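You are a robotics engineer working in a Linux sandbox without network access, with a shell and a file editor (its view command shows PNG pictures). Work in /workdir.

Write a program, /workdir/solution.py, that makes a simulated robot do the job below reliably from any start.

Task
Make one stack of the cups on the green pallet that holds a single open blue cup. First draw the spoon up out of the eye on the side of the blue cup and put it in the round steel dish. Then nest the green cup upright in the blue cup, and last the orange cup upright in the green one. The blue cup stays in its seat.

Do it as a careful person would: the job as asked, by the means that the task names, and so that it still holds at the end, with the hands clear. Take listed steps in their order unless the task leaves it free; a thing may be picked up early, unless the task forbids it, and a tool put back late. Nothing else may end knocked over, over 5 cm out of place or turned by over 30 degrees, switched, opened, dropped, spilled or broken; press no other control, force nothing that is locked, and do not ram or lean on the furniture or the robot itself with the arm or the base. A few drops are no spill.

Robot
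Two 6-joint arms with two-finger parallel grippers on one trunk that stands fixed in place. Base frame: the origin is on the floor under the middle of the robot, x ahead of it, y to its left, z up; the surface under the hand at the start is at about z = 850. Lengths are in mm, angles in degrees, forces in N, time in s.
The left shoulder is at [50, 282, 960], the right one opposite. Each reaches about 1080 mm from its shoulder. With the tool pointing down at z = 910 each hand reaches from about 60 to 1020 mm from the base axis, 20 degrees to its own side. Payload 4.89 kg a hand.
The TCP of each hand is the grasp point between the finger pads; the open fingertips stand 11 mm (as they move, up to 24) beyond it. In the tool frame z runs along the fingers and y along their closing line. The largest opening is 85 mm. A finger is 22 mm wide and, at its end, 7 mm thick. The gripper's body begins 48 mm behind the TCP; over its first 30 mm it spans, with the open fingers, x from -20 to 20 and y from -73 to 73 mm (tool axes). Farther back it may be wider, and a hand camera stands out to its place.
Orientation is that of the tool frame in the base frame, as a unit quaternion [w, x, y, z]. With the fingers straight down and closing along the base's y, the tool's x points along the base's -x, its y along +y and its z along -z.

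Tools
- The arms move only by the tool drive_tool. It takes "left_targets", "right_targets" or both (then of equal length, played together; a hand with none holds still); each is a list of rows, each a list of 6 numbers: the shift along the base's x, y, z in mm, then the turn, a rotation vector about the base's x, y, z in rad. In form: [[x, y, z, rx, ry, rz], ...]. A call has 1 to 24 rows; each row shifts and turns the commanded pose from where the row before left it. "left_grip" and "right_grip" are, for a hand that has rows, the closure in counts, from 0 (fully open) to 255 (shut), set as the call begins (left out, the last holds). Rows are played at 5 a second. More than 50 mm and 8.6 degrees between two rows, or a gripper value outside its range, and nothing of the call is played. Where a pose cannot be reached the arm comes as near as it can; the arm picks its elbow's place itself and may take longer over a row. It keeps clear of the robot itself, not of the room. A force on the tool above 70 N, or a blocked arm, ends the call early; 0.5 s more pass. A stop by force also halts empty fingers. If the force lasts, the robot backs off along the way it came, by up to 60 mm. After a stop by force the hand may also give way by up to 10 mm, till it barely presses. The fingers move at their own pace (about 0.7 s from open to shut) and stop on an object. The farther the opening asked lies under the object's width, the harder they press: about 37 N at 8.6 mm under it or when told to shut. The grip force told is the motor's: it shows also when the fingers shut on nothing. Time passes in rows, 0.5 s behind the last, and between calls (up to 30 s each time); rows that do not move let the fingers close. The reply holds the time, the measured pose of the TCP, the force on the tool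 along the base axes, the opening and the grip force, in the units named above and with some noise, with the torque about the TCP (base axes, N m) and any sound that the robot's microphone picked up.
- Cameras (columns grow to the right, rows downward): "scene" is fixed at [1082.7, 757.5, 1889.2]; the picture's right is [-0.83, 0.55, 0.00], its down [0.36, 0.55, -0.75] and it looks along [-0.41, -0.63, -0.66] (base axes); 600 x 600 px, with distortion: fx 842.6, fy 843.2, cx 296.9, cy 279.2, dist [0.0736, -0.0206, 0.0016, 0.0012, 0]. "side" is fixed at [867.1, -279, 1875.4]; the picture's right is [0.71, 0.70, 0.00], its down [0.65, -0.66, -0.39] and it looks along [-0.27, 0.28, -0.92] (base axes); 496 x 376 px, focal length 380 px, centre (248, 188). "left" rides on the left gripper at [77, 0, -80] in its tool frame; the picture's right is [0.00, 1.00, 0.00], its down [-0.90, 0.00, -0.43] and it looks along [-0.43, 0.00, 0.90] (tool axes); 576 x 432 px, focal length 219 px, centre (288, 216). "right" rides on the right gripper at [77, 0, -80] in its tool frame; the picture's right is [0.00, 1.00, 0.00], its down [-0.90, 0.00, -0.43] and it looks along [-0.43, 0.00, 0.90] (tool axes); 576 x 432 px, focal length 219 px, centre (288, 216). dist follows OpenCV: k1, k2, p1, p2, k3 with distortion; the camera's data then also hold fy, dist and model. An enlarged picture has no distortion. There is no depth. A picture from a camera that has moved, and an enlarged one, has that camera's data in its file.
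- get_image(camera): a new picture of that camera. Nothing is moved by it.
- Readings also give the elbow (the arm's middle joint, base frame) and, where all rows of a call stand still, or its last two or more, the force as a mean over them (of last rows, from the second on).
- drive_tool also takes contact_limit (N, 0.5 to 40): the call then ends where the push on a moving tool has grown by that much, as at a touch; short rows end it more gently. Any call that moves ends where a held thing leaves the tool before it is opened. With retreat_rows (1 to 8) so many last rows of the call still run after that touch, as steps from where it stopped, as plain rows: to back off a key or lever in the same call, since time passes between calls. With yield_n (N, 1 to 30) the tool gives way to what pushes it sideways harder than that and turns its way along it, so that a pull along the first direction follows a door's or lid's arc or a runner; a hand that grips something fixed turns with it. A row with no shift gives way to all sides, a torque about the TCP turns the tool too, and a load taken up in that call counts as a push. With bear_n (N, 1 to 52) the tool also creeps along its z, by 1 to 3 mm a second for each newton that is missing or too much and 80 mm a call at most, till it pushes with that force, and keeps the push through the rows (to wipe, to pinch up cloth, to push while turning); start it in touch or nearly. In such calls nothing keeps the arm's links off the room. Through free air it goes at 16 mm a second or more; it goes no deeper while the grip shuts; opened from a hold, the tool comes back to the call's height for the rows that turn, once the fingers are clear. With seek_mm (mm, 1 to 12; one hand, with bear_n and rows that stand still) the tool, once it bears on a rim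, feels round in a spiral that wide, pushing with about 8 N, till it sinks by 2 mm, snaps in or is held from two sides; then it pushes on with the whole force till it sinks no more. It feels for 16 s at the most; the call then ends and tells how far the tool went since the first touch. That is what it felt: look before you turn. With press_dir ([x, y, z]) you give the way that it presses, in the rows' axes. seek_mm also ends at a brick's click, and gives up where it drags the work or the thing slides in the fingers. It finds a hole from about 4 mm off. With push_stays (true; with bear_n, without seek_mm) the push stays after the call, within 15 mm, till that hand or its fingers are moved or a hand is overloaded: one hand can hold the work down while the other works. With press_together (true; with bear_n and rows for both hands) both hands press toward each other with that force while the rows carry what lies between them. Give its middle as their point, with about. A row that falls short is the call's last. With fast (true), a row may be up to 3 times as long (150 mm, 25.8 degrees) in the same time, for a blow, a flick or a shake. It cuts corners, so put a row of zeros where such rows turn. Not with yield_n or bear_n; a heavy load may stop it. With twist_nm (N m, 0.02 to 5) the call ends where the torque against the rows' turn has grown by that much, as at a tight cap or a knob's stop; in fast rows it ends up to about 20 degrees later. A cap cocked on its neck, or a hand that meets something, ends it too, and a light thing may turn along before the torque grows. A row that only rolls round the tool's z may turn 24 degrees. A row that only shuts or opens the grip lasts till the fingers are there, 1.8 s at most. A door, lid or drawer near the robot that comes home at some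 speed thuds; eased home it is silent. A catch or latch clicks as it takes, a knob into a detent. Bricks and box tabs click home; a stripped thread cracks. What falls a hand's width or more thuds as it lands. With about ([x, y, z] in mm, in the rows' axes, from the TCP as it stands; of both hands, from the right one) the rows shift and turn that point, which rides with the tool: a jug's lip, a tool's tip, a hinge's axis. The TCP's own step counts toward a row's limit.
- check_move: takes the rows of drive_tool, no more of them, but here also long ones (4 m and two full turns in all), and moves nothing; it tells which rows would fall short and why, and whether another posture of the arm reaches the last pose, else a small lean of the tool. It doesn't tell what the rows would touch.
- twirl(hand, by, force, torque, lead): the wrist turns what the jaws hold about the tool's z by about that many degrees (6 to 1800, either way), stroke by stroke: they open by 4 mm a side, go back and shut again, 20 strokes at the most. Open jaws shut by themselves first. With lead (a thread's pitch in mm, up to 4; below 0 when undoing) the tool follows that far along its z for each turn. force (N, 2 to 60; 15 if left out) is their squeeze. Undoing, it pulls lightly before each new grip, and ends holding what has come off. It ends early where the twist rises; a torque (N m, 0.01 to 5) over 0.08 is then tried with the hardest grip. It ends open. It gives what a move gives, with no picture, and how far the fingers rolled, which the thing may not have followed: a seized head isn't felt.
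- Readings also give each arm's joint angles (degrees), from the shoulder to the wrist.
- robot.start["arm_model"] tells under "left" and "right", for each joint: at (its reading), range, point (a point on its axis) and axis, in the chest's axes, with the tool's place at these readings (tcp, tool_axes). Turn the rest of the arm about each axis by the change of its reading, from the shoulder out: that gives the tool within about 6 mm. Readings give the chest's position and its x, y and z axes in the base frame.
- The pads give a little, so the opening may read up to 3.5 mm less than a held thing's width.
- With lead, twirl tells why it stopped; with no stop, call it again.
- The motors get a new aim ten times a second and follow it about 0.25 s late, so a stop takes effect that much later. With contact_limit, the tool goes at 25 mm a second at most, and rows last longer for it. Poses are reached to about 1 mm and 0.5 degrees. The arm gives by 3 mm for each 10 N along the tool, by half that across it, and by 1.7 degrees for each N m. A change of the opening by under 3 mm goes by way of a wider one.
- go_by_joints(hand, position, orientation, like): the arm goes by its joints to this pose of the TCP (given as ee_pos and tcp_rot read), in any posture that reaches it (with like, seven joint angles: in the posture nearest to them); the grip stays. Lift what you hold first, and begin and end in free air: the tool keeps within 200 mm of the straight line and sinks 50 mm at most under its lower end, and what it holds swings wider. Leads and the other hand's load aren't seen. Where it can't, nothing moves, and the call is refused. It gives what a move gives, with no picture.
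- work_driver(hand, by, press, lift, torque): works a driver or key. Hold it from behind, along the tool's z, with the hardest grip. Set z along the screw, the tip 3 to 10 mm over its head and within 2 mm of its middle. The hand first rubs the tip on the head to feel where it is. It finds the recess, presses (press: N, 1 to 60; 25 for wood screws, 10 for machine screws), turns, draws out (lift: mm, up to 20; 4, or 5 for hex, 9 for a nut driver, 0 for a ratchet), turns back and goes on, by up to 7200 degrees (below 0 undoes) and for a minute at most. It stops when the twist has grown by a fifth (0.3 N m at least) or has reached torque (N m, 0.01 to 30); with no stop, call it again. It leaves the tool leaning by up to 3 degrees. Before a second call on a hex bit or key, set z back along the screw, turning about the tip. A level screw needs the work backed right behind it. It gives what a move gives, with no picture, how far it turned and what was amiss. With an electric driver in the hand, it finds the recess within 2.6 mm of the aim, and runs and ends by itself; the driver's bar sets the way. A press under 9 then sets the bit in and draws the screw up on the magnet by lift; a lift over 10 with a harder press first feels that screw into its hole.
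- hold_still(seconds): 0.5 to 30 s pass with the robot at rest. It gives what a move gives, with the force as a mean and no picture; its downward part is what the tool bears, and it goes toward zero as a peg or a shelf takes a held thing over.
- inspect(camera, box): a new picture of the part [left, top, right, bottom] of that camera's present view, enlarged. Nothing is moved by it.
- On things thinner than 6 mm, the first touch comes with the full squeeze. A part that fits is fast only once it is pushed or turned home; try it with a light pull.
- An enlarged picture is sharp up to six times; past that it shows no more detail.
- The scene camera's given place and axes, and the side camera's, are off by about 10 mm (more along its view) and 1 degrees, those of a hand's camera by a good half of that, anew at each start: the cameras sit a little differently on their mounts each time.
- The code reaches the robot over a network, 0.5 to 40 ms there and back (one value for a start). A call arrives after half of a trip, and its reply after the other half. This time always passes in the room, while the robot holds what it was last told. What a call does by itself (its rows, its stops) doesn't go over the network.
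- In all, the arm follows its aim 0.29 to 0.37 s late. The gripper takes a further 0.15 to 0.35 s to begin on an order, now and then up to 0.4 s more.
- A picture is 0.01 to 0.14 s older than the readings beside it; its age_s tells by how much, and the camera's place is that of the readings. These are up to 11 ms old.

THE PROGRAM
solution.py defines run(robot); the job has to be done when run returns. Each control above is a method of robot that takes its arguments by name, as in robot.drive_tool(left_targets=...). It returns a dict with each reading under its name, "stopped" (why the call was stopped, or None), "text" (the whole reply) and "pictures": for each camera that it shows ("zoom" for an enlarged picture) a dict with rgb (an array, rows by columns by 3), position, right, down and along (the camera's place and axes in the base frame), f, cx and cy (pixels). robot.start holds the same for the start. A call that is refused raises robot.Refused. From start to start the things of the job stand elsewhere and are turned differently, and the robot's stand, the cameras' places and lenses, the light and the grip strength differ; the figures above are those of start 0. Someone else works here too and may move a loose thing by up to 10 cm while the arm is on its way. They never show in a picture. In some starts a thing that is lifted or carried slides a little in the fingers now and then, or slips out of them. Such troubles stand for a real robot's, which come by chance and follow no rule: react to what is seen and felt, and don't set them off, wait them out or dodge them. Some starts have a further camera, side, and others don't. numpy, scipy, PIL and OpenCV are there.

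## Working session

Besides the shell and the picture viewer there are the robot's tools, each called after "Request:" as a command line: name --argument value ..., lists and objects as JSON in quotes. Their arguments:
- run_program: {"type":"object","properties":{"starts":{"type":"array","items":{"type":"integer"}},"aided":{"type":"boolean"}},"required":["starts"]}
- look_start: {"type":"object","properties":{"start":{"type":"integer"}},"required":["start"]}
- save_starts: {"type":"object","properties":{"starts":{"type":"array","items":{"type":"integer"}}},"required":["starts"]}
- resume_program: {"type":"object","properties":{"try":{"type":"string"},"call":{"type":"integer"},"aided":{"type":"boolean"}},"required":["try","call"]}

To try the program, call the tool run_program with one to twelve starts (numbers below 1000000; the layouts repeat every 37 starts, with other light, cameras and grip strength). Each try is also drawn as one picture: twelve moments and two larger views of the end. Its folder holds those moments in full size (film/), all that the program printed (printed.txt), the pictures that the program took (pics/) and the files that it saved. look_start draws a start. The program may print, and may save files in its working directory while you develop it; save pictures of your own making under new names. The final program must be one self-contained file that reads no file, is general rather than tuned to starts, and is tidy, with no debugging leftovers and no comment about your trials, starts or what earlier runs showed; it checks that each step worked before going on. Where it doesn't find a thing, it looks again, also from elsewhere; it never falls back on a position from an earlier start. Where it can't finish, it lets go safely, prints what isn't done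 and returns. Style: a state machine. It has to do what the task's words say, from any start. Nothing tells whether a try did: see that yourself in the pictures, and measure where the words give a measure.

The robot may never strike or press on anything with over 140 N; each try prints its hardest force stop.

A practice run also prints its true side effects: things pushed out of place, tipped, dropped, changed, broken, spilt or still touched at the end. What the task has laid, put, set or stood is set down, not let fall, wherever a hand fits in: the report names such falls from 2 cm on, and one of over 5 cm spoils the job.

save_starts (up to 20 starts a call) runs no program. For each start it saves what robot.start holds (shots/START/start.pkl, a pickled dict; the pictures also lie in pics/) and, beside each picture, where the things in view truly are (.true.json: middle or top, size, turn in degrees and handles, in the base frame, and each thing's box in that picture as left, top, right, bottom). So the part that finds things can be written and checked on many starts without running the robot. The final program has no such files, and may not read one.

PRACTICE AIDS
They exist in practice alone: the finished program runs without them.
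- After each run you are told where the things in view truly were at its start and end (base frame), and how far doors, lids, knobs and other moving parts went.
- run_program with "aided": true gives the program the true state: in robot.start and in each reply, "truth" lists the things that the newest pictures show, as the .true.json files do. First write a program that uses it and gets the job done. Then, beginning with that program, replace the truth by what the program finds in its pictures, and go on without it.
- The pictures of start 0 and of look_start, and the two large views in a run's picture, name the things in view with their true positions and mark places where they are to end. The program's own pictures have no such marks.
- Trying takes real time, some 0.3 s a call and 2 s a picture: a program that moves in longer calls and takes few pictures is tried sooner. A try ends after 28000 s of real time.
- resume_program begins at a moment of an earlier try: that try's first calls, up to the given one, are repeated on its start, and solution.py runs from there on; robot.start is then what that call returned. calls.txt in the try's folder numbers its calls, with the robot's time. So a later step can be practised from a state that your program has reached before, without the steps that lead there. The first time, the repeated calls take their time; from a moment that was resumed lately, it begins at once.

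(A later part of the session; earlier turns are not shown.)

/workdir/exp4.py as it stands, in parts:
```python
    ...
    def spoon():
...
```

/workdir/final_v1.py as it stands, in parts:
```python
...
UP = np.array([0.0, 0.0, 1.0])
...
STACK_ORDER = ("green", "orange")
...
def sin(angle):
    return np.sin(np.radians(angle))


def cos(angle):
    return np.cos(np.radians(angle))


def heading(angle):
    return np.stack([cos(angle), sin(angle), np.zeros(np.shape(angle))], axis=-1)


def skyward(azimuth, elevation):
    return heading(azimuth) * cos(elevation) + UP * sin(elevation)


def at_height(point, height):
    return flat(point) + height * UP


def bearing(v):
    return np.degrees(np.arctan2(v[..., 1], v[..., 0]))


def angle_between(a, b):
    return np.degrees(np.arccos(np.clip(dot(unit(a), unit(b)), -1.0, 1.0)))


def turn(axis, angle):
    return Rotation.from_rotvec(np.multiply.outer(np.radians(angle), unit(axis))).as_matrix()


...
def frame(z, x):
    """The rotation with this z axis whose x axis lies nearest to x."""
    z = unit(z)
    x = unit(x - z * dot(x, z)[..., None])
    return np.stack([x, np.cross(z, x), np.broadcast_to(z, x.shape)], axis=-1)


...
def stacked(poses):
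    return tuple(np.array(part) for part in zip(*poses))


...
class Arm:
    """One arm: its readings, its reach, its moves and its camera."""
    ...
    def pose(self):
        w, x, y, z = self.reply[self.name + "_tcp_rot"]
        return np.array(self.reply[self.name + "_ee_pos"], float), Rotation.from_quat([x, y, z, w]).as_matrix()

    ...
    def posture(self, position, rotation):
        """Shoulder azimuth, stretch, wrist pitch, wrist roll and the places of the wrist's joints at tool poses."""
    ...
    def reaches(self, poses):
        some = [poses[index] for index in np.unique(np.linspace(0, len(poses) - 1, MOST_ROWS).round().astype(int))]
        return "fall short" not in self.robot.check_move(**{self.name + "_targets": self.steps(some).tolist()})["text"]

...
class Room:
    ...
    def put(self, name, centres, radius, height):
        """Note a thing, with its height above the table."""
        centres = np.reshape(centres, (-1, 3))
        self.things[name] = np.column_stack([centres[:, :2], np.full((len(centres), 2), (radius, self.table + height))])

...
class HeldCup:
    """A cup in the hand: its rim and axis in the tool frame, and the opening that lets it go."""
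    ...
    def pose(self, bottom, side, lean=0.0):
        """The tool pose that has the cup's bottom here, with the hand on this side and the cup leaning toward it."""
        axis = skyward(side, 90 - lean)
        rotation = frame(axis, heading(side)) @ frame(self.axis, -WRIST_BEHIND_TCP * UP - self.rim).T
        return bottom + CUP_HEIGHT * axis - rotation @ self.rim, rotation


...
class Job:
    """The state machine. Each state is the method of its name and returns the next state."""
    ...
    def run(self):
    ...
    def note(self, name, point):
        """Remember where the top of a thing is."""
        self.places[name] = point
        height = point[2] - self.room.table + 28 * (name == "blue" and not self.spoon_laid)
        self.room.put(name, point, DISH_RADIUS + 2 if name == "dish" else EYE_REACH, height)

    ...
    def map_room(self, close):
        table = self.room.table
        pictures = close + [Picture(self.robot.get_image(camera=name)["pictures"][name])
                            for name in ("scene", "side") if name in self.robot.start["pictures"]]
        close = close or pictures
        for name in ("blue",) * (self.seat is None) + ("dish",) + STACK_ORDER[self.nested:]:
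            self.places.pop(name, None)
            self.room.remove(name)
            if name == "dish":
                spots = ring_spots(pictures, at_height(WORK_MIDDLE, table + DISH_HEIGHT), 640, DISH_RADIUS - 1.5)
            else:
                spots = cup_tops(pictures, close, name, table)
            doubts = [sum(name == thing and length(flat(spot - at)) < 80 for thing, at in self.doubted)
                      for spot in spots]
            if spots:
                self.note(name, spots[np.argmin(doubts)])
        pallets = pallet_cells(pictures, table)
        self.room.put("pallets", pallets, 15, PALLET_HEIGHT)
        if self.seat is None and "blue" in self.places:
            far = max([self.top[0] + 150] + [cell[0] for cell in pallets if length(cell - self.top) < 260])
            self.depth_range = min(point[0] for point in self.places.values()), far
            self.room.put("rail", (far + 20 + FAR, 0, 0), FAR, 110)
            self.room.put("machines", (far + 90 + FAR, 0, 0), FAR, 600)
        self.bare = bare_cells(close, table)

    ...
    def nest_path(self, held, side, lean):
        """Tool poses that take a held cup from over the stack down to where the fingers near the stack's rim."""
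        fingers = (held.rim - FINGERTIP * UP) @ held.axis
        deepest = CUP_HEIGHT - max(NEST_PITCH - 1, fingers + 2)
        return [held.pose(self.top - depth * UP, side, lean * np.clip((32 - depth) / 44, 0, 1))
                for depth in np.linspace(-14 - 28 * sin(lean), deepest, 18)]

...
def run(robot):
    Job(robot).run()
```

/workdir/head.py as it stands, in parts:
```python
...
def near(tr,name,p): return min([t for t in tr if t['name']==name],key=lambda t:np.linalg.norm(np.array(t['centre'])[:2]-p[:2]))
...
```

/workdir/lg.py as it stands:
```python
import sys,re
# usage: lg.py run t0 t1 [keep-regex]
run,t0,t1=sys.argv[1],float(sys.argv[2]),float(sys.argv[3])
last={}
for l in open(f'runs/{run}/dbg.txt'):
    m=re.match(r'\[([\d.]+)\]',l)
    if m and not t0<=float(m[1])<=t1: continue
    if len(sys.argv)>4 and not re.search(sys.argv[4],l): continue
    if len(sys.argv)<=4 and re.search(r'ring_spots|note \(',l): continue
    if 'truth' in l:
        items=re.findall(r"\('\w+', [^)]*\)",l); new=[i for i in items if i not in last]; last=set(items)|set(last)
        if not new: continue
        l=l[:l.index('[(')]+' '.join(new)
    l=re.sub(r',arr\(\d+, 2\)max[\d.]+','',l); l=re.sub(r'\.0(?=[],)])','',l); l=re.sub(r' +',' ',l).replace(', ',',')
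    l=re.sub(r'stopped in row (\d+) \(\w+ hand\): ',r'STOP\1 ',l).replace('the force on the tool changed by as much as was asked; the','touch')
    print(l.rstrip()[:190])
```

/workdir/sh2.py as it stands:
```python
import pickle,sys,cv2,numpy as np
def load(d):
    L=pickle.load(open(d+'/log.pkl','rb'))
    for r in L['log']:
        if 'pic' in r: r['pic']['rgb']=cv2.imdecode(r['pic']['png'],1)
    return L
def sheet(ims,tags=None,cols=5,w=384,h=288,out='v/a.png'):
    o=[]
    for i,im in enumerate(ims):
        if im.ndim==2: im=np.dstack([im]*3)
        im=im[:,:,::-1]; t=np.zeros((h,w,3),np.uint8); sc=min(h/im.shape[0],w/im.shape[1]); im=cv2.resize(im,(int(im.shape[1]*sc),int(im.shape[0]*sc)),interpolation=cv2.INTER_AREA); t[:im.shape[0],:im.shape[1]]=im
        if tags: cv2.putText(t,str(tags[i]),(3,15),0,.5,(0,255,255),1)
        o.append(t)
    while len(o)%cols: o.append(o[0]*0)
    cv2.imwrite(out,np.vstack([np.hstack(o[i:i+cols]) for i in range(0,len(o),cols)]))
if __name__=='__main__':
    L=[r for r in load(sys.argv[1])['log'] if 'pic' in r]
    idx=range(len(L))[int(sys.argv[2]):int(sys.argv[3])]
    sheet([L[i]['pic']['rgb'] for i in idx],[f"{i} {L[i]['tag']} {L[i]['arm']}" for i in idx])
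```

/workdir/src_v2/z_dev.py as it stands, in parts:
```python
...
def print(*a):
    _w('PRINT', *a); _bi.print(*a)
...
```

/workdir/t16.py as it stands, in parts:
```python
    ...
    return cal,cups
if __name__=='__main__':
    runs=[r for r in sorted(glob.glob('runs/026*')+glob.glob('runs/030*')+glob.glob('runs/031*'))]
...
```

```bash
cd /workdir && echo == 24; python lg.py 035_start24 95 200 | grep -v -E 'cup_spots|find_mouth' | cut -c1-260 | head -50; echo == 25;  python lg.py 035_start25 95 150 | grep -v -E 'cup_spots|find_mouth' | cut -c1-260 | head -30; grep REJECT runs/035_start2*/dbg.txt | cut -c1-330 | head -8
```

```text
== 24
[96.9] go right [626,-211,1080] n 15 err [-1,-2.1,1.3] post [559,-4,-98] w 85.0 0.1
[96.9] truth 19 ('cof',[851,-311,867],106,174) ('ste',[856,-311,871],104,0) ('cup',[636,-132,898],-51,0) ('cup',[902,-32,925],-101,0) ('cup',[824,210,898],-162,0)
[100.4] go right [523,-12,1011] n 13 err [0.1,-0.2,0.3] post [609,-6,-19] w 85.0 0.1
[100.4] cup_pose ((pic19,pic21),green) -> ([630.9,-125.7,945.6],[0,0,1])
[100.4] STATE pinch_cup
[103.2] go right [675,-82,1053] n 7 err [-1.1,-2.9,0.6] post [718,-9,-26] w 85.0 0.1
[103.2] eye_fit (pic22,[631.2,-125.7,945.8]) -> arr(180,)max0.40
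[106.9] go right [587,-146,1011] n 13 err [0.1,2.3,-2.3] post [522,8,-101] w 26.3 0.0
[106.9] plan 8 of 50 open 26 (565.00,1)
[109.3] go right [590,-145,983] n 7 err [0.4,-0,0.2] post [512,8,-101] w 26.3 0.0
[112.3] go right [596,-142,941] n 10 err [0.6,0.8,-0.4] post [501,8,-100] w 26.3 0.0
[114.4] go right [596,-142,941] n 1 err [0,0,0.3] post [501,8,-100] w 5.0 39.8
[115.9] go right [596,-142,969] n 5 err [-1.8,-0.5,0.2] post [512,8,-100] w 5.0 40.0
[115.9] STATE nest_cup
[119.9] go right [858,-46,1075] n 14 err [0,1.8,-0.7] post [774,16,-99] w 5.0 40.3
[119.9] plan 73 of 2 open 20 (-154.87,8)
[119.9] truth 25 ('cup',[903,-32,1037],-50,8)
[119.9] measure_hold () -> 1.23
[123.2] go right [869,-42,1037] n 10 err [0.3,-1.8,0.1] post [803,9,-101] w 5.0 40.0
[125.7] go right [870,-41,998] n 8 err [-0.3,0.9,-0.1] post [795,8,-101] w 5.0 40.1
[127.4] go right [870,-40,998] n 1 err [0,0,0] post [795,8,-101] w 20.0 0.1
[129.3] go right [864,-43,1043] n 6 err [-0.2,-1.5,0.5] post [804,8,-101] w 20.0 0.0
[129.3] STATE check_stack
[131.8] go right [820,0,1086] n 8 err [0.4,2.2,0.8] post [732,26,-114] w 85.1 0.0
[131.8] truth 26 ('cup',[909,-30,949],-51,0)
[131.8] STATE find_cup
[137.7] go right [340,-560,1240] n 23 err [-1,-1.7,-0.7] post [552,0,-53] w 85.1 0.0
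[142.7] go left [821,26,1181] n 21 err [-1.6,-4,1.2] post [722,34,4] w 85.2 0.0
[147.8] go left [886,1,1105] n 19 err [0.6,3.7,-2.6] post [722,48,-89] w 85.2 0.0
[153] go left [850,-3,1109] n 20 err [-0.5,-1.8,0.7] post [678,48,6] w 85.2 0.0
[157.8] go left [889,-33,1105] n 18 err [0.1,1.3,-0.1] post [741,39,90] w 85.2 0.1
[161.8] go left [841,-66,1105] n 14 err [-0.4,-0.5,-0.4] post [738,36,129] w 85.2 0.0
[161.8] fit_mount (((pic27),(pic28),(pic29),(pic30),(pic31)),[906.3,-16.6,1001.1]) -> ([1.88,3.96,6.68,-0.06,0.37,-0.18],[903.9,-24.1,996],0.03)
[166] go left [696,82,1003] n 14 err [2.5,0.4,-0.8] post [673,-0,47] w 85.2 0.1
[169.2] go left [759,264,1080] n 11 err [-0.2,1.5,1] post [593,15,71] w 85.2 0.0
[169.2] cup_pose ((pic33,pic35),orange) -> ([832,212.2,945.1],[0,0,1])
[169.2] STATE pinch_cup
[173.8] go left [801,159,1053] n 15 err [-1,-0.8,-0.1] post [743,3,108] w 85.2 0.1
[173.8] eye_fit (pic36,[832,212.2,945.2]) -> arr(180,)max0.45
[175.9] go left [793,242,1010] n 5 err [0.5,-0,-0.3] post [672,7,125] w 26.1 0.1
[175.9] plan 8 of 30 open 26 (503.00,-1)
[178.2] go left [796,239,982] n 7 err [-0.3,-0.7,-0.3] post [664,7,125] w 26.1 0.1
[181.1] go left [801,236,941] n 10 err [-0.1,-0.3,1] post [654,7,124] w 26.1 0.1
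[183.2] go left [801,236,942] n 1 err [0,0,0] post [654,7,124] w 4.9 39.7
[184.8] go left [801,236,970] n 5 err [-0.7,0.3,-1] post [662,7,124] w 4.9 40.3
[184.8] STATE nest_cup
[184.8] PRINT nest_cup: the hand cannot bring the cup into the stack
[184.8] STATE set_cup_down
[189.6] go left [683,67,976] n 11 err [-0.5,-0.4,1.4] post [618,8,117] w 4.9 39.6
[189.6] plan 143 of 1319 open 20 None
== 25
[97.8] go right [548,-110,1053] n 9 err [-0.1,-0.1,1.1] post [609,-9,18] w 84.5 0.0
[97.8] truth 22 ('cof',[808,-199,867],108,174) ('ste',[811,-196,871],-82,0) ('cup',[480,-104,898],133,0) ('cup',[902,-19,925],-102,0) ('cup',[679,120,898],-59,0)
[97.8] eye_fit (pic22,[485.7,-109.9,946.1]) -> arr(180,)max0.32
[101.1] go right [442,-132,1011] n 12 err [0.4,1.1,-1.4] post [424,9,83] w 26.3 0.0
[101.1] plan 7 of 50 open 26 (207.00,-1)
[103.3] go right [446,-130,983] n 7 err [-0.6,0.2,-0] post [412,8,83] w 26.3 0.0
[106.1] go right [451,-128,941] n 10 err [2.2,-0.5,0] post [394,8,83] w 26.3 0.1
[107.1] go right [451,-128,941] n 2 err [-0.8,-0.5,1.1] post [394,8,84] w 26.3 0.1
[109.1] go right [450,-128,942] n 1 err [0.2,0.3,-0.6] post [393,8,84] w 5.2 36.2
[110.5] go right [451,-128,970] n 5 err [-0.7,-0.1,-0.5] post [408,8,84] w 5.2 36.8
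[110.5] STATE nest_cup
[110.5] PRINT nest_cup: the hand cannot bring the cup into the stack
[110.5] STATE set_cup_down
[115] go right [557,-99,976] n 7 err [1.1,1.2,-3.2] post [502,8,79] w 5.2 36.1
[115] plan 89 of 1342 open 20 None
[117.3] go right [557,-99,929] n 10 err [-1.4,-0.4,12.9] post [485,8,79] w 5.2 36.7 STOP9 touch
[119.1] go right [555,-100,942] n 1 err [0,0,0] post [485,8,79] w 19.7 0.1
[121.3] go right [546,-105,1011] n 8 err [-0,-0.1,-1.2] post [508,8,79] w 19.7 0.1
[121.3] STATE find_cup
[124.6] go right [669,-236,1015] n 13 err [0.7,0,-0.2] post [637,-15,-14] w 85.1 0.1
[124.6] truth 26 ('cup',[582,-75,898],137,0)
[128.1] go right [478,27,1012] n 14 err [0.2,-0.8,-1] post [606,-6,-15] w 85.1 0.0
[128.1] cup_pose ((pic26,pic28),green) -> ([587.8,-80.4,945.1],[0,0,1])
[128.1] STATE pinch_cup
[130.7] go right [632,-37,1053] n 7 err [-0.2,1.2,1.1] post [709,-9,-21] w 85.1 0.2
[130.7] eye_fit (pic29,[588,-80.7,945.8]) -> arr(180,)max0.38
[134.1] go right [543,-98,1011] n 12 err [-0.4,-0.5,1.3] post [512,8,-91] w 25.8 0.1
[134.1] plan 8 of 49 open 26 (201.00,1)
[136.3] go right [546,-97,983] n 7 err [-0.3,0.4,2] post [501,8,-90] w 25.8 0.1
[137.3] go right [546,-97,983] n 2 err [-0.2,-0.4,-1.4] post [498,8,-91] w 25.8 0.1
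```

```bash
cd /workdir && for s in 185 186 189 192; do t=$(grep 'STATE draw_spoon' runs/033_start$s/dbg.txt | head -1 | sed 's/^\[\([0-9]*\).*/\1/'); python lg.py 033_start$s $((t+3)) $((t+32)) | sed "s/('ste.*//" | cut -c1-130| head -19; echo; done; grep -n -B3 -A12 '97' src_v1/e_job.py | head -60
```

```text
[55.8] go right [706,-216,1080] n 10 err [0.2,0.3,2.9] post [711,-8,-36] w 85.3 0.0
[55.8] truth 13 ('cof',[858,43,942],-24,90) 
[55.8] find_dish (pic13,[662.4,-259.6,892]) -> (0.78,[656.4,-259.6,892])
[58.9] go right [853,8,1019] n 12 err [-0.4,-0.8,-2.3] post [750,14,-64] w 43.9 0.0
[58.9] plan 35 of 3 open 44 35
[61.6] go right [857,33,983] n 10 err [-0,0.7,1.8] post [753,16,-62] w 43.9 0.1
[62.6] go right [857,33,983] n 2 err [-0,-0.4,-0.4] post [752,16,-62] w 43.9 0.0
[64.6] go right [857,33,982] n 1 err [-0.1,0.2,0.1] post [752,16,-62] w 29.1 7.9
[68.1] go right [854,17,1071] n 14 err [0.4,-0.8,-1.7] post [773,14,-64] w 29.1 8.0
[68.1] STATE lay_spoon
[72.8] go right [656,-224,982] n 15 err [0.2,0.6,0.4] post [614,-8,-72] w 29.1 8.0
[72.8] plan 20 of 23 open 45 90
[72.8] truth 14 ('cof',[655,-253,953],88,152) ('cup',[867,84,925],-102,0)
[72.8] find_dish (pic14,[656.4,-259.6,892]) -> (0.57,[656.4,-259.6,892])
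[77.5] go right [656,-224,889] n 20 err [0.3,-0.2,1.1] post [582,-8,-72] w 29.1 7.5
[79.3] go right [657,-224,890] n 1 err [0.1,0.8,0] post [582,-8,-72] w 42.2 0.2
[81.3] go right [657,-195,943] n 7 err [-0.6,0.1,-0.4] post [612,-9,-69] w 42.2 0.1
[83.3] go right [672,-200,1080] n 6 err [-0.1,-0.6,-0] post [671,-4,-64] w 85.4 0.1
[83.3] truth 15 ('cof',[656,-259,867],88,174)

[52.1] go right [814,-287,1080] n 20 err [-0.6,-0.2,-1.3] post [729,5,-117] w 85.1 0.1
[52.1] truth 13 ('cof',[844,-140,942],-24,90) 
[52.1] find_dish (pic13,[844.9,-340.7,892]) -> (0.87,[843.4,-336.2,892])
[55.4] go right [837,-176,1020] n 13 err [-0.5,-0.8,1.9] post [694,6,-80] w 44.0 0.1
[55.4] plan 17 of 4 open 44 35
[58.2] go right [842,-150,983] n 11 err [0.5,1.8,-2] post [688,8,-77] w 44.0 0.1
[59.2] go right [842,-150,983] n 2 err [-0.4,0.9,0.1] post [689,7,-78] w 44.0 0.1
[61.1] go right [841,-150,983] n 1 err [0.2,-0.3,0] post [689,7,-78] w 29.5 14.0
[64.5] go right [839,-167,1071] n 14 err [-0.8,-2.7,0.2] post [714,6,-79] w 29.5 13.3
[64.5] STATE lay_spoon
[68.6] go right [834,-302,982] n 14 err [-0.1,0.8,0.2] post [707,4,-99] w 29.5 14.2
[68.6] plan 22 of 15 open 45 105
[68.6] truth 14 ('cof',[841,-331,952],103,152) ('cup',[851,-99,925],-102,0)
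[68.6] find_dish (pic14,[843.4,-336.2,892]) -> (0.62,[843.4,-336.2,892])
[73.2] go right [834,-302,889] n 20 err [-0.7,1.7,1.1] post [680,4,-99] w 29.5 13.0
[74.4] go right [834,-302,889] n 2 err [0.2,0.5,1.2] post [680,4,-99] w 29.5 13.8 STOP2 touch
[76.2] go right [834,-301,890] n 1 err [0,0,0.1] post [680,4,-99] w 42.5 0.1
[78.2] go right [827,-274,943] n 7 err [-1.2,0.6,-0.3] post [694,3,-97] w 42.5 0.0

[53.8] go right [526,-288,1080] n 13 err [-0.6,-1.5,0.5] post [555,-10,0] w 85.4 0.2
[53.8] truth 13 ('cof',[794,31,942],-24,90) 
[53.8] find_dish (pic13,[463.7,-287.9,892]) -> (0.86,[460.7,-295.4,892])
[58.2] go right [787,-5,1020] n 18 err [-0.1,2.7,-0.3] post [688,15,-64] w 44.7 0.1
[58.2] plan 7 of 4 open 44 35
[60.9] go right [792,21,983] n 10 err [0.5,0,-0.7] post [690,16,-62] w 44.7 0.0
[62.8] go right [792,21,982] n 1 err [-0.1,0,0.2] post [689,16,-62] w 29.3 12.8
[66.3] go right [788,4,1071] n 14 err [-1.4,-1,-0.7] post [709,15,-63] w 29.3 12.1
[66.3] STATE lay_spoon
[71.7] go right [461,-260,982] n 20 err [1.1,-0.8,0.5] post [446,-9,-70] w 29.3 12.6
[71.7] plan 20 of 21 open 45 90
[71.7] truth 14 ('cof',[461,-291,953],89,152) ('cup',[801,71,925],-102,0)
[71.7] find_dish (pic14,[460.7,-295.4,892]) -> (0.59,[459.2,-295.4,892])
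[76.5] go right [461,-260,889] n 20 err [-1.8,0,1.2] post [400,-9,-69] w 29.3 12.7 STOP20 touch
[78.4] go right [459,-260,890] n 1 err [0,0,0] post [400,-9,-69] w 42.5 0.1
[80.5] go right [459,-232,943] n 7 err [-0.2,0.4,-0.7] post [440,-11,-66] w 42.5 0.0

[52.2] go right [609,-341,1080] n 11 err [1,-1.2,1] post [612,-9,-19] w 85.2 0.1
[52.2] truth 13 ('cof',[844,-100,942],-24,90) 
[52.2] find_dish (pic13,[548.9,-356.9,892]) -> (0.91,[550.4,-365.9,892])
[56.1] go right [838,-136,1020] n 16 err [0.7,2,-1.8] post [701,8,-76] w 44.7 0.0
[56.1] plan 17 of 4 open 44 35
[58.7] go right [843,-111,983] n 10 err [-3.5,0.3,1.2] post [696,9,-74] w 44.7 0.1
[59.8] go right [843,-111,983] n 2 err [0.6,-0.3,0.2] post [697,9,-74] w 44.7 0.0
[61.5] go right [844,-111,983] n 1 err [-0.1,0,0.1] post [698,9,-74] w 29.1 11.9
[64.9] go right [840,-127,1071] n 14 err [-0.2,1.3,-0.1] post [722,9,-75] w 29.1 12.1
[64.9] STATE lay_spoon
[69.6] go right [550,-330,982] n 17 err [0.1,-1.5,0.6] post [481,-4,-81] w 29.1 11.6
[69.6] plan 20 of 23 open 45 90
[69.6] truth 14 ('cof',[550,-362,953],89,153) ('cup',[853,-60,925],-101,0)
[69.6] find_dish (pic14,[550.4,-365.9,892]) -> (0.69,[550.4,-365.9,892])
[74.3] go right [550,-330,889] n 20 err [0.2,2.1,1.2] post [442,-4,-81] w 29.1 12.1
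[75.3] go right [550,-330,889] n 2 err [0.4,1.4,1] post [442,-4,-81] w 29.1 12.1 STOP2 touch
[77.1] go right [551,-329,890] n 1 err [0,0,0] post [442,-4,-81] w 42.8 0.1
[79.3] go right [551,-301,943] n 8 err [0.5,0.6,0.2] post [475,-6,-78] w 42.8 0.0

330-            self.put_down_here()
331-            raise Trouble("the spoon did not come up out of the eye")
332-        self.spoon_poses = lambda floor, side: bowl_pose(floor + 34 * heading(side) + 18 * UP,
333:                                                         -skyward(side, 97 - slant), -heading(side))
334-        return State.LAY_SPOON
335-
336-    def fetch_spoon(self):
337-        middle, azimuth = self.spoon
338-        plans = []
339-        for arm in self.arms:
340-            for along in (5, -10, -25):
341-                for backward in (0, 180):
342-                    for lean in (0, 20, -20):
343-                        tips = at_height(middle, self.room.table) + along * heading(azimuth)
344-                        grasp = neck_pose(tips, azimuth + backward, lean)
345-                        cost = self.room.cost(arm, [raised(grasp, 50), grasp], 24)
```

```bash
cd /workdir && nproc && free -g | head -2 && cat ed.py && ls shots | tr '\n' ' ' && python - <<'E'
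import pickle,numpy as np,glob,re
from sh2 import load
# pallet cells relative to the blue cup, and far limits, from dev logs
for r in ['033_start185','033_start187','033_start188','035_start23','035_start24','033_start195']:
    L=load('runs/'+r); s=[s for s in L['snaps'] if s['state']=='find_spoon'][0]
    top=s['job']['places']['blue']; p=s['things']['pallets'][:,:2]; near=p[np.linalg.norm(p-top[:2],axis=1)<300]-top[:2]; oth=p[np.linalg.norm(p-top[:2],axis=1)>=300]
    b=s['job']['bare']
    print(r,top.round(),near.min(0).round(),near.max(0).round(),oth.min(0) if len(oth) else '',oth.max(0) if len(oth) else '',np.round(s['job']['depth_range']),len(b),b.min(0),b.max(0))
print(L['start'].keys())
E
```

```text
2
               total        used        free      shared  buff/cache   available
Mem:               3           0           3           0           0           3
def sub(path, old, new, count=1):
    path = path if '/' in path else {'a':'src/a_base.py','b':'src/b_picture.py','c':'src/c_see.py','d':'src/d_motion.py','e':'src/e_job.py','z':'src/z_dev.py'}[path]
    s=open(path).read()
    assert s.count(old)==count, (path, old, s.count(old))
    open(path,'w').write(s.replace(old,new))
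0 1 10 11 12 13 14 15 16 17 18 19 2 3 4 5 6 7 8 9 033_start185 [874.  95. 973.] [-54. -35.] [146. 145.] [ 620. -640.] [ 820. -580.] [ 504. 1024.] 251 [ 150. -480.  850.] [1030.  480.  850.]
033_start187 [905. -74. 973.] [-45. -26.] [175. 154.] [ 580. -640.] [ 800. -560.] [ 448. 1080.] 290 [ 270. -480.  850.] [1030.  480.  850.]
033_start188 [692.  40. 973.] [-52. -40.] [168. 160.] [ 500. -640.] [ 700. -620.] [358. 860.] 211 [ 150. -480.  850.] [950. 480. 850.]
035_start23 [883. 169. 973.] [-23. -49.] [177. 151.] [ 600. -640.] [ 800. -560.] [ 462. 1060.] 268 [ 270. -480.  850.] [1030.  480.  850.]
035_start24 [900. -22. 973.] [-40. -38.] [160. 142.] [ 580. -640.] [ 780. -620.] [ 626. 1060.] 259 [ 230. -480.  850.] [1030.  480.  850.]
033_start195 [845. 129. 973.] [-45. -49.] [175. 151.] [ 560. -640.] [ 760. -600.] [ 377. 1020.] 229 [ 150. -480.  850.] [950. 480. 850.]
dict_keys(['stopped', 'text', 'time', 'left_ee_pos', 'left_tcp_rot', 'left_wrist_force', 'left_torque', 'left_gripper_width', 'left_grasp_force', 'left_joint angles', 'left_elbow', 'right_ee_pos', 'right_tcp_rot', 'right_wrist_force', 'right_torque', 'right_gripper_width', 'right_grasp_force', 'right_joint angles', 'right_elbow', 'chest position', 'chest axes', 'truth', 'arm_model'])
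```

```bash
cd /workdir && cat > fake.py <<'E'
# kinematics-only stand-in: runs the state machine with true places in the stead of vision
import sys, pickle, types, importlib.util, io, contextlib, numpy as np, collections, time
from scipy.spatial.transform import Rotation as Ro
def load(path='cand.py'):
    sp=importlib.util.spec_from_file_location('cand',path); S=importlib.util.module_from_spec(sp); sp.loader.exec_module(S); return S
START=pickle.load(open('shots/0/start.pkl','rb'))
L=np.linalg.norm; UP=np.array([0,0,1.])
def layout(seed, xr=(680,910), yr=(-180,210)):
    g=np.random.default_rng(seed)
    blue=np.array([g.uniform(*xr),g.uniform(*yr),972.7]); put=[(blue+(0,0,0),75),(blue+(55,55,0),135)]
    def pick(x,y,r):
        while True:
            p=np.array([g.uniform(x[0],min(x[1],blue[0]-20)),blue[1]+g.uniform(*y),0])
            if abs(p[1])<520 and all(L((p-q)[:2])>r+s+15 for q,s in put): put.append((p,r)); return p
    dish=pick((max(420,blue[0]-380),880),(-500,-130),75)+892*UP
    green=pick((max(310,blue[0]-500),860),(-260,60),55)+945*UP
    orange=pick((max(330,blue[0]-500),860),(-60,360),55)+945*UP
    return dict(blue=blue,dish=dish,green=green,orange=orange,eyes=g.uniform(0,360,2),seed=seed)
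class World:
    class Refused(Exception): pass
    def __init__(s,S,lay,drops=0.0):
        s.S=S; s.lay=lay; s.start=dict(START); s.g=np.random.default_rng(lay['seed']+7); s.drops=drops
        s.reply={k:v for k,v in START.items() if k.startswith(('left_','right_'))}
        s.pose={n:(np.array(START[n+'_ee_pos'],float),np.diag([-1.,1,-1])) for n in('left','right')}
        s.cups={c:[lay[c].copy(),UP,e] for c,e in zip(('green','orange'),lay['eyes'])}; s.nested=0
        s.spoon=['eye',lay['blue']+51*S.heading(-100)+3*UP,0]; s.held=None; s.rows=0; s.events=[]; s.most=0; s.grips=[]
        s.model={n:S.Arm(s,n) for n in s.pose}
    def top(s): return s.lay['blue']+24.5*s.nested*UP
    def steps(s,n,rows):
        p,R=s.pose[n]
        for r in np.array(rows): p=p+r[:3]; R=Ro.from_rotvec(r[3:]).as_matrix()@R; yield p,R
    def check_move(s,**k):
        (key,rows),=k.items(); n=key.split('_')[0]
        return {'text':'fall short' if any(s.model[n].posture(p,R)[1]>814 for p,R in s.steps(n,rows)) else 'ok'}
    def free(s,p):
        o=[(s.lay['blue'],110),(s.lay['blue']+(55,55,0),190),(s.lay['dish'],135)]+[(c[0],110) for k,c in s.cups.items() if k!=s.held[0]]
        return all(L((p-q)[:2])>r for q,r in o) and 300<p[0]<s.lay['blue'][0]+100
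    def drop(s,n):
        p=s.pose[n][0]
        for i in range(1000):
            q=p*(1,1,0)+np.append(s.g.normal(0,50+i,2),0)
            if s.free(q): break
        a=s.g.uniform(0,360); s.events.append('drop')
        if s.held[0]=='spoon': s.spoon=['table',q+853*UP,a]
        else:
            ax=s.S.skyward(a,8.3); s.cups[s.held[0]][:2]=(q+47*ax+884*UP,ax) if s.g.random()<.7 else (q+945*UP,UP)
        s.held=None; s.reply[n+'_grasp_force']=0.
    def drive_tool(s,contact_limit=None,bear_n=None,press_dir=None,**k):
        S=s.S; n=next(x for x in k if x.endswith('targets')).split('_')[0]; stopped=None; p,R=s.pose[n]
        if n+'_grip' in k:
            ask=(255-k[n+'_grip'])/3; w=s.reply[n+'_gripper_width']
            if s.held and ask>w:
                if s.held[0]=='spoon':
                    mid=p+R@s.held[1]; d=L((mid-s.lay['dish'])[:2]); b=p+9*R[:,2]
                    az=S.bearing(b-mid); s.spoon=['dish' if d<40 else 'table',S.at_height(b-33*S.heading(az),867 if d<40 else 853),az]
                    if p[2]>915 or (d>=40 and not s.free(mid)): s.events.append('BAD spoon release')
                else:
                    c=s.cups[s.held[0]]
                    if L((c[0]-s.top())[:2])<4 and c[0][2]<s.top()[2]+36: s.nested+=1; del s.cups[s.held[0]]
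                    elif c[1][2]>.9 and c[0][2]<955: c[:2]=S.at_height(c[0],945),UP
                    else: s.events.append('BAD cup release'); c[:2]=S.at_height(c[0],945),UP
                s.held=None
            elif not s.held and ask<w:
                b=s.spoon[1]+(0 if s.spoon[0]=='eye' else 33*S.heading(s.spoon[2]))
                if 20<ask<29 and w<50 and L(p-b)<32:
                    s.held=('spoon',((b-33*UP if s.spoon[0]=='eye' else s.spoon[1])-p)@R); w=29.2; s.spoon[0]='held'
                for c,(rim,ax,e) in s.cups.items():
                    if (ask<1 and L(p-rim)<50) or (45<ask<60 and L(p-rim+60*ax)<20): s.held=(c,(rim-p)@R,ax@R); w=5. if ask<1 else 67.
                if s.held: s.grips.append((s.held[0],n)); s.fuse=s.g.integers(1,20) if s.g.random()<s.drops and s.events.count('drop')<2 else 1e9
            s.reply[n+'_gripper_width']=w if s.held else ask; s.reply[n+'_grasp_force']=20. if s.held else 0.
        p0=p
        for p,R in s.steps(n,k[n+'_targets']):
            st=s.model[n].posture(p,R)[1]; s.most=max(s.most,st)
            if st>814: s.events.append('BAD reach'); stopped='short'; break
            s.pose[n]=p,R; s.rows+=1
            if s.held and s.held[0]!='spoon':
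                c=s.cups[s.held[0]]; c[:2]=p+R@s.held[1],R@s.held[2]
                if contact_limit and (c[0]-95*c[1])[2]<850: stopped='touch'; break
            elif contact_limit and s.spoon[0]!='eye' and (p+21*R[:,2])[2]<852: stopped='touch'; break
            if s.held and not contact_limit and s.spoon[0]!='eye' and L((p-s.top())[:2])>100:
                s.fuse-=1
                if s.fuse<0: s.drop(n); stopped='left'; break
        if bear_n: s.spoon[1]=s.spoon[1]+(p-p0)*(1,1,0)
        p,R=s.pose[n]; x,y,z,w=Ro.from_matrix(R).as_quat()
        s.reply={**s.reply,n+'_ee_pos':p.tolist(),n+'_tcp_rot':[w,x,y,z],'stopped':stopped}
        return dict(s.reply)
def patch(S,W):
    def pic(a,*_): p,R=a.pose; return types.SimpleNamespace(position=p+R@S.CAMERA_PLACE)
    S.Arm.picture=S.Arm.close_up=pic
    def map_room(j,close):
        b=W.lay['blue']
        if j.seat is None: j.note('blue',b+np.append(W.g.normal(0,6,2),0))
        j.note('dish',W.lay['dish'])
        for c in S.STACK_ORDER[j.nested:]:
            if c in W.cups: j.note(c,S.at_height(W.cups[c][0]-50*W.cups[c][1],945))
        cells=np.array([(b[0]+x,b[1]+y,875) for x in range(-45,170,20) for y in range(-40,155,20)]); j.room.put('pallets',cells,15,S.PALLET_HEIGHT)
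        if j.seat is None:
            far=b[0]+160; j.depth_range=min(p[0] for p in j.places.values()),far
            j.room.put('rail',(far+20+S.FAR,0,0),S.FAR,110); j.room.put('machines',(far+90+S.FAR,0,0),S.FAR,600)
        j.bare=np.array([(x,y,850.) for x in range(310,int(b[0])+100,40) for y in range(-440,460,40)])
    S.Job.map_room=map_room
    def find_mouth(p,guess,within,depths=(0,),axis=UP,hinges=()):
        rim,ax=min([(W.top(),UP)]+[c[:2] for c in W.cups.values()],key=lambda c:L(c[0]-guess))
        return float(L((rim-guess)[:2])<within+10),rim.copy(),ax,None
    S.find_mouth=find_mouth
    S.fit_mount=lambda s,rim:(np.zeros(6),rim,.05)
    S.eye_fit=lambda p,rim,az:S.cos(az-min([(W.top(),UP,-100)]+list(W.cups.values()),key=lambda c:L(c[0]-rim))[2])
    S.bowl_fit=lambda p,w,az,b:(W.spoon[0]=='eye')*(1-L(w-W.spoon[1],axis=1)/100)
    S.find_dish=lambda p,g,within=115:(.9,W.lay['dish'])
    S.find_lying_spoon=lambda p,c,within:(.9,*W.spoon[1:]) if W.spoon[0] in('dish','table') and L((W.spoon[1]-c)[:2])<within else (0,c,0)
    S.cup_spots=lambda ps,c,t,least=0:[S.at_height(W.cups[c][0]-50*W.cups[c][1],888)] if c in W.cups else []
    S.cup_pose=lambda ps,c,g,t:tuple(W.cups[c][:2])
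    S.Silhouette=lambda *a:types.SimpleNamespace(overlap=lambda *a:1)
def trial(S,lay,drops=0.):
    W=World(S,lay,drops); patch(S,W); out=io.StringIO()
    with contextlib.redirect_stdout(out): S.Job(W).run()
    W.said=out.getvalue().splitlines(); W.ok=W.nested==2 and W.spoon[0]=='dish' and not any('BAD' in e for e in W.events); return W
if __name__=='__main__':
    S=load(sys.argv[1]); a,b=int(sys.argv[2]),int(sys.argv[3]); xr=eval(sys.argv[4]); drops=float(sys.argv[5]) if len(sys.argv)>5 else 0
    ok=0; said=collections.Counter(); t=time.time(); most=[]
    for seed in range(a,b):
        lay=layout(seed,xr); W=trial(S,lay,drops); ok+=W.ok; most.append(W.most); odd=[l for l in W.said[:-1] if 'slipped' not in l]; said.update(set(odd))
        if not W.ok or odd: print(seed,'ok  ' if W.ok else 'FAIL',*[np.round(lay[k][:2]).astype(int).tolist() for k in('blue','dish','green','orange')],set(W.events) or '',dict(collections.Counter(l[:48] for l in odd)),flush=True)
    print('ok',ok,'of',b-a,'time',round(time.time()-t),'stretch pct',np.percentile(most,[50,90,100]).round(),dict(said))
E
export OMP_NUM_THREADS=1; python fake.py final_v1.py 0 20 '(880,910)' | cut -c1-230
```

```text
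1 FAIL [895, 191] [567, 42] [780, 62] [745, 357] {'BAD spoon release'} {'lay_spoon: the hand has no room at the dish': 1, "fetch_spoon: the hand has no room at the spoon's": 7, 'drag_spoon: no arm can reach the spoon where it ': 6
4 FAIL [908, 19] [872, -451] [683, -120] [603, 291]  {'nest_cup: the hand cannot bring the cup into the': 7}
7 FAIL [899, 170] [798, -247] [537, 189] [401, 455] {'BAD spoon release'} {'lay_spoon: the hand has no room at the dish': 1, "fetch_spoon: the hand has no room at the spoon's": 7, 'drag_spoon: no arm can reach the spoon where it '
8 FAIL [890, 205] [625, -3] [799, 70] [596, 302] {'BAD spoon release'} {'lay_spoon: the hand has no room at the dish': 1, "fetch_spoon: the hand has no room at the spoon's": 7, 'drag_spoon: no arm can reach the spoon where it ': 6
9 FAIL [906, -68] [740, -280] [731, -35] [797, 258]  {'nest_cup: the hand cannot bring the cup into the': 7}
12 FAIL [888, 189] [576, -244] [553, 3] [704, 178] {'BAD spoon release'} {'lay_spoon: the hand has no room at the dish': 1, "fetch_spoon: the hand has no room at the spoon's": 7, 'drag_spoon: no arm can reach the spoon where it ':
13 FAIL [906, 154] [813, -250] [441, 196] [685, 95] {'BAD spoon release'} {'lay_spoon: the hand has no room at the dish': 1, "fetch_spoon: the hand has no room at the spoon's": 7, 'drag_spoon: no arm can reach the spoon where it '
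14 FAIL [905, -39] [774, -221] [752, -70] [618, 141]  {'nest_cup: the hand cannot bring the cup into the': 7}
16 FAIL [897, -12] [551, -383] [685, -265] [802, 287]  {'nest_cup: the hand cannot bring the cup into the': 7}
19 FAIL [893, 181] [611, -297] [538, 151] [758, 347] {'BAD spoon release'} {'lay_spoon: the hand has no room at the dish': 1, "fetch_spoon: the hand has no room at the spoon's": 7, 'drag_spoon: no arm can reach the spoon where it 
ok 10 of 20 time 126 stretch pct [803. 807. 808.] {'drag_spoon: no arm can reach the spoon where it lies': 6, 'lay_spoon: the hand has no room at the dish': 6, "fetch_spoon: the hand has no room at the spoon's bowl": 6, 'nest_cup:
```

```bash
cd /workdir && cat > t17.py <<'E'
import fake, numpy as np
S=fake.load('final_v1.py'); from types import SimpleNamespace as N
arms=[S.Arm(N(start=fake.START),n) for n in('left','right')]; UP=S.UP
def bp(w,az,sl,le):
    R=S.turn(S.heading(az),le)@S.frame(-S.skyward(az,90-sl),S.heading(az)); return w+R@(3,0,-9.5),R
for top in [(902,170),(902,210),(940,170),(902,60),(902,-60)]:
  top=np.array([*top,972.7]); w=top+51*S.heading(-100)+3*UP
  for a in arms:
    out=[]
    for sl in (15,25,35,45):
      r=[]
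      for le in (0,12,20,-12):
        p,R=bp(w,-100,sl,le); p=p+90*S.skyward(-100,79.3); az,st,pi,ro,_=a.posture(p,R); tw=90-S.angle_between(R[:,2],S.heading(az+90))
        r.append(f'{st:.0f}/{tw:.0f}/{ro:.0f}')
      out.append(f'{sl}: '+' '.join(r))
    print(top[:2],a.name[0],' | '.join(out))
def pp(rim,axis,az,cs,sl):
    o=S.frame(axis,S.heading(az))[:,0]; al=cs*np.cross(axis,o); down=-(axis*S.cos(8.3)+o*S.sin(8.3)); z=down*S.cos(sl)+al*S.sin(sl)
    tip=rim+39.2*o+(28-11*S.sin(sl))*down+14*np.tan(np.radians(sl))*al
    return tip-23.5*z,S.frame(z,al)
for top in [(902,0),(940,0),(902,170),(850,0)]:
  top=np.array([*top,997.2])
  for a in arms:
    out=[]
    for sl in (0,15,20,25,30):
      for cs in (1,-1):
        h=S.HeldCup(pp(top,UP,0,cs,sl),top,UP,20); J=N(top=top); P=S.stacked(S.Job.nest_path(J,h,S.bearing(a.base-top),0)); az,st,pi,ro,_=a.posture(*P)
        out.append(f'{sl}{"+-"[cs<0]}: {st.max():.0f}/{ro[0]:.0f}')
    print(top[:2],a.name[0],'  '.join(out))
E
python t17.py
```

```text
[902. 170.] l 15: 867/15/-97 814/16/-97 779/17/-97 921/14/-96 | 25: 874/25/-100 823/27/-101 790/28/-101 925/23/-99 | 35: 880/34/-104 833/37/-105 803/38/-105 927/32/-103 | 45: 886/43/-109 844/46/-110 817/48/-111 928/41/-107
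[902. 170.] r 15: 893/13/-58 852/6/-58 826/2/-59 934/19/-60 | 25: 862/22/-59 824/16/-59 800/12/-60 900/28/-60 | 35: 832/31/-59 799/25/-60 778/22/-61 866/36/-59 | 45: 805/40/-57 778/35/-59 761/32/-61 834/45/-56
[902. 210.] l 15: 852/15/-94 798/16/-94 763/16/-94 906/14/-94 | 25: 857/25/-97 805/26/-98 772/27/-98 908/24/-97 | 35: 861/34/-101 813/36/-102 783/38/-102 908/33/-100 | 45: 864/44/-106 822/46/-107 795/48/-107 907/42/-104
[902. 210.] r 15: 911/13/-56 872/6/-56 847/1/-56 951/19/-57 | 25: 879/21/-56 843/15/-57 820/10/-58 916/27/-57 | 35: 849/30/-56 817/24/-57 797/20/-59 882/36/-56 | 45: 822/39/-54 796/34/-56 779/30/-58 849/44/-53
[940. 170.] l 15: 899/15/-96 845/16/-96 811/17/-96 953/14/-96 | 25: 905/25/-99 854/27/-100 822/28/-100 956/23/-99 | 35: 911/34/-103 864/37/-104 834/38/-104 958/32/-102 | 45: 916/44/-108 874/46/-109 847/48/-109 958/41/-106
[940. 170.] r 15: 924/13/-59 883/7/-59 857/2/-59 966/19/-60 | 25: 894/22/-60 856/16/-60 831/12/-61 933/28/-60 | 35: 865/31/-59 831/26/-60 810/22/-62 900/36/-59 | 45: 839/40/-58 811/35/-60 794/32/-61 868/45/-57
[902.  60.] l 15: 917/15/-103 864/17/-104 830/19/-104 969/12/-102 | 25: 929/24/-107 879/27/-108 847/30/-108 978/21/-105 | 35: 939/33/-111 893/37/-113 864/39/-113 985/30/-109 | 45: 950/42/-116 909/46/-119 882/48/-120 991/39/-114
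[902.  60.] r 15: 848/14/-65 804/8/-65 775/5/-65 894/18/-66 | 25: 821/23/-66 779/18/-66 752/15/-67 863/28/-67 | 35: 794/33/-67 756/29/-67 733/26/-68 833/37/-67 | 45: 769/42/-66 737/39/-67 718/36/-68 802/46/-66
[902. -60.] l 15: 981/14/-110 930/18/-111 898/21/-111 1032/10/-108 | 25: 997/23/-113 949/28/-115 918/31/-115 1045/19/-111 | 35: 1013/32/-118 969/36/-120 940/40/-121 1057/28/-115 | 45: 1028/40/-123 989/44/-127 963/48/-129 1068/36/-120
[902. -60.] r 15: 813/14/-73 764/11/-73 733/8/-73 862/18/-74 | 25: 790/24/-75 744/21/-75 714/19/-75 837/27/-76 | 35: 767/34/-77 725/32/-77 699/30/-77 811/37/-77 | 45: 746/44/-78 710/42/-78 687/41/-78 784/46/-78
[902.   0.] l 0+: 842/-81  0-: 842/99  15+: 815/-123  15-: 814/140  20+: 798/-131  20-: 798/149  25+: 780/-137  25-: 780/155  30+: 762/-142  30-: 763/159
[902.   0.] r 0+: 842/-99  0-: 842/81  15+: 814/-140  15-: 815/123  20+: 798/-149  20-: 798/131  25+: 780/-155  25-: 780/137  30+: 763/-159  30-: 762/142
[940.   0.] l 0+: 873/-82  0-: 873/98  15+: 846/-123  15-: 846/140  20+: 830/-131  20-: 829/148  25+: 812/-138  25-: 812/154  30+: 794/-143  30-: 795/159
[940.   0.] r 0+: 874/-98  0-: 874/82  15+: 846/-140  15-: 846/123  20+: 830/-148  20-: 830/131  25+: 812/-154  25-: 812/138  30+: 795/-159  30-: 794/143
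[902. 170.] l 0+: 786/-81  0-: 786/99  15+: 758/-122  15-: 757/141  20+: 741/-130  20-: 741/149  25+: 723/-137  25-: 723/155  30+: 704/-142  30-: 705/160
[902. 170.] r 0+: 922/-98  0-: 922/82  15+: 895/-140  15-: 895/124  20+: 879/-148  20-: 879/132  25+: 862/-154  25-: 862/138  30+: 845/-158  30-: 844/143
[850.   0.] l 0+: 800/-81  0-: 800/99  15+: 773/-122  15-: 772/141  20+: 756/-130  20-: 755/149  25+: 738/-137  25-: 738/155  30+: 720/-142  30-: 720/160
[850.   0.] r 0+: 800/-99  0-: 800/81  15+: 772/-141  15-: 773/122  20+: 756/-149  20-: 756/130  25+: 738/-155  25-: 738/137  30+: 720/-160  30-: 720/142
```

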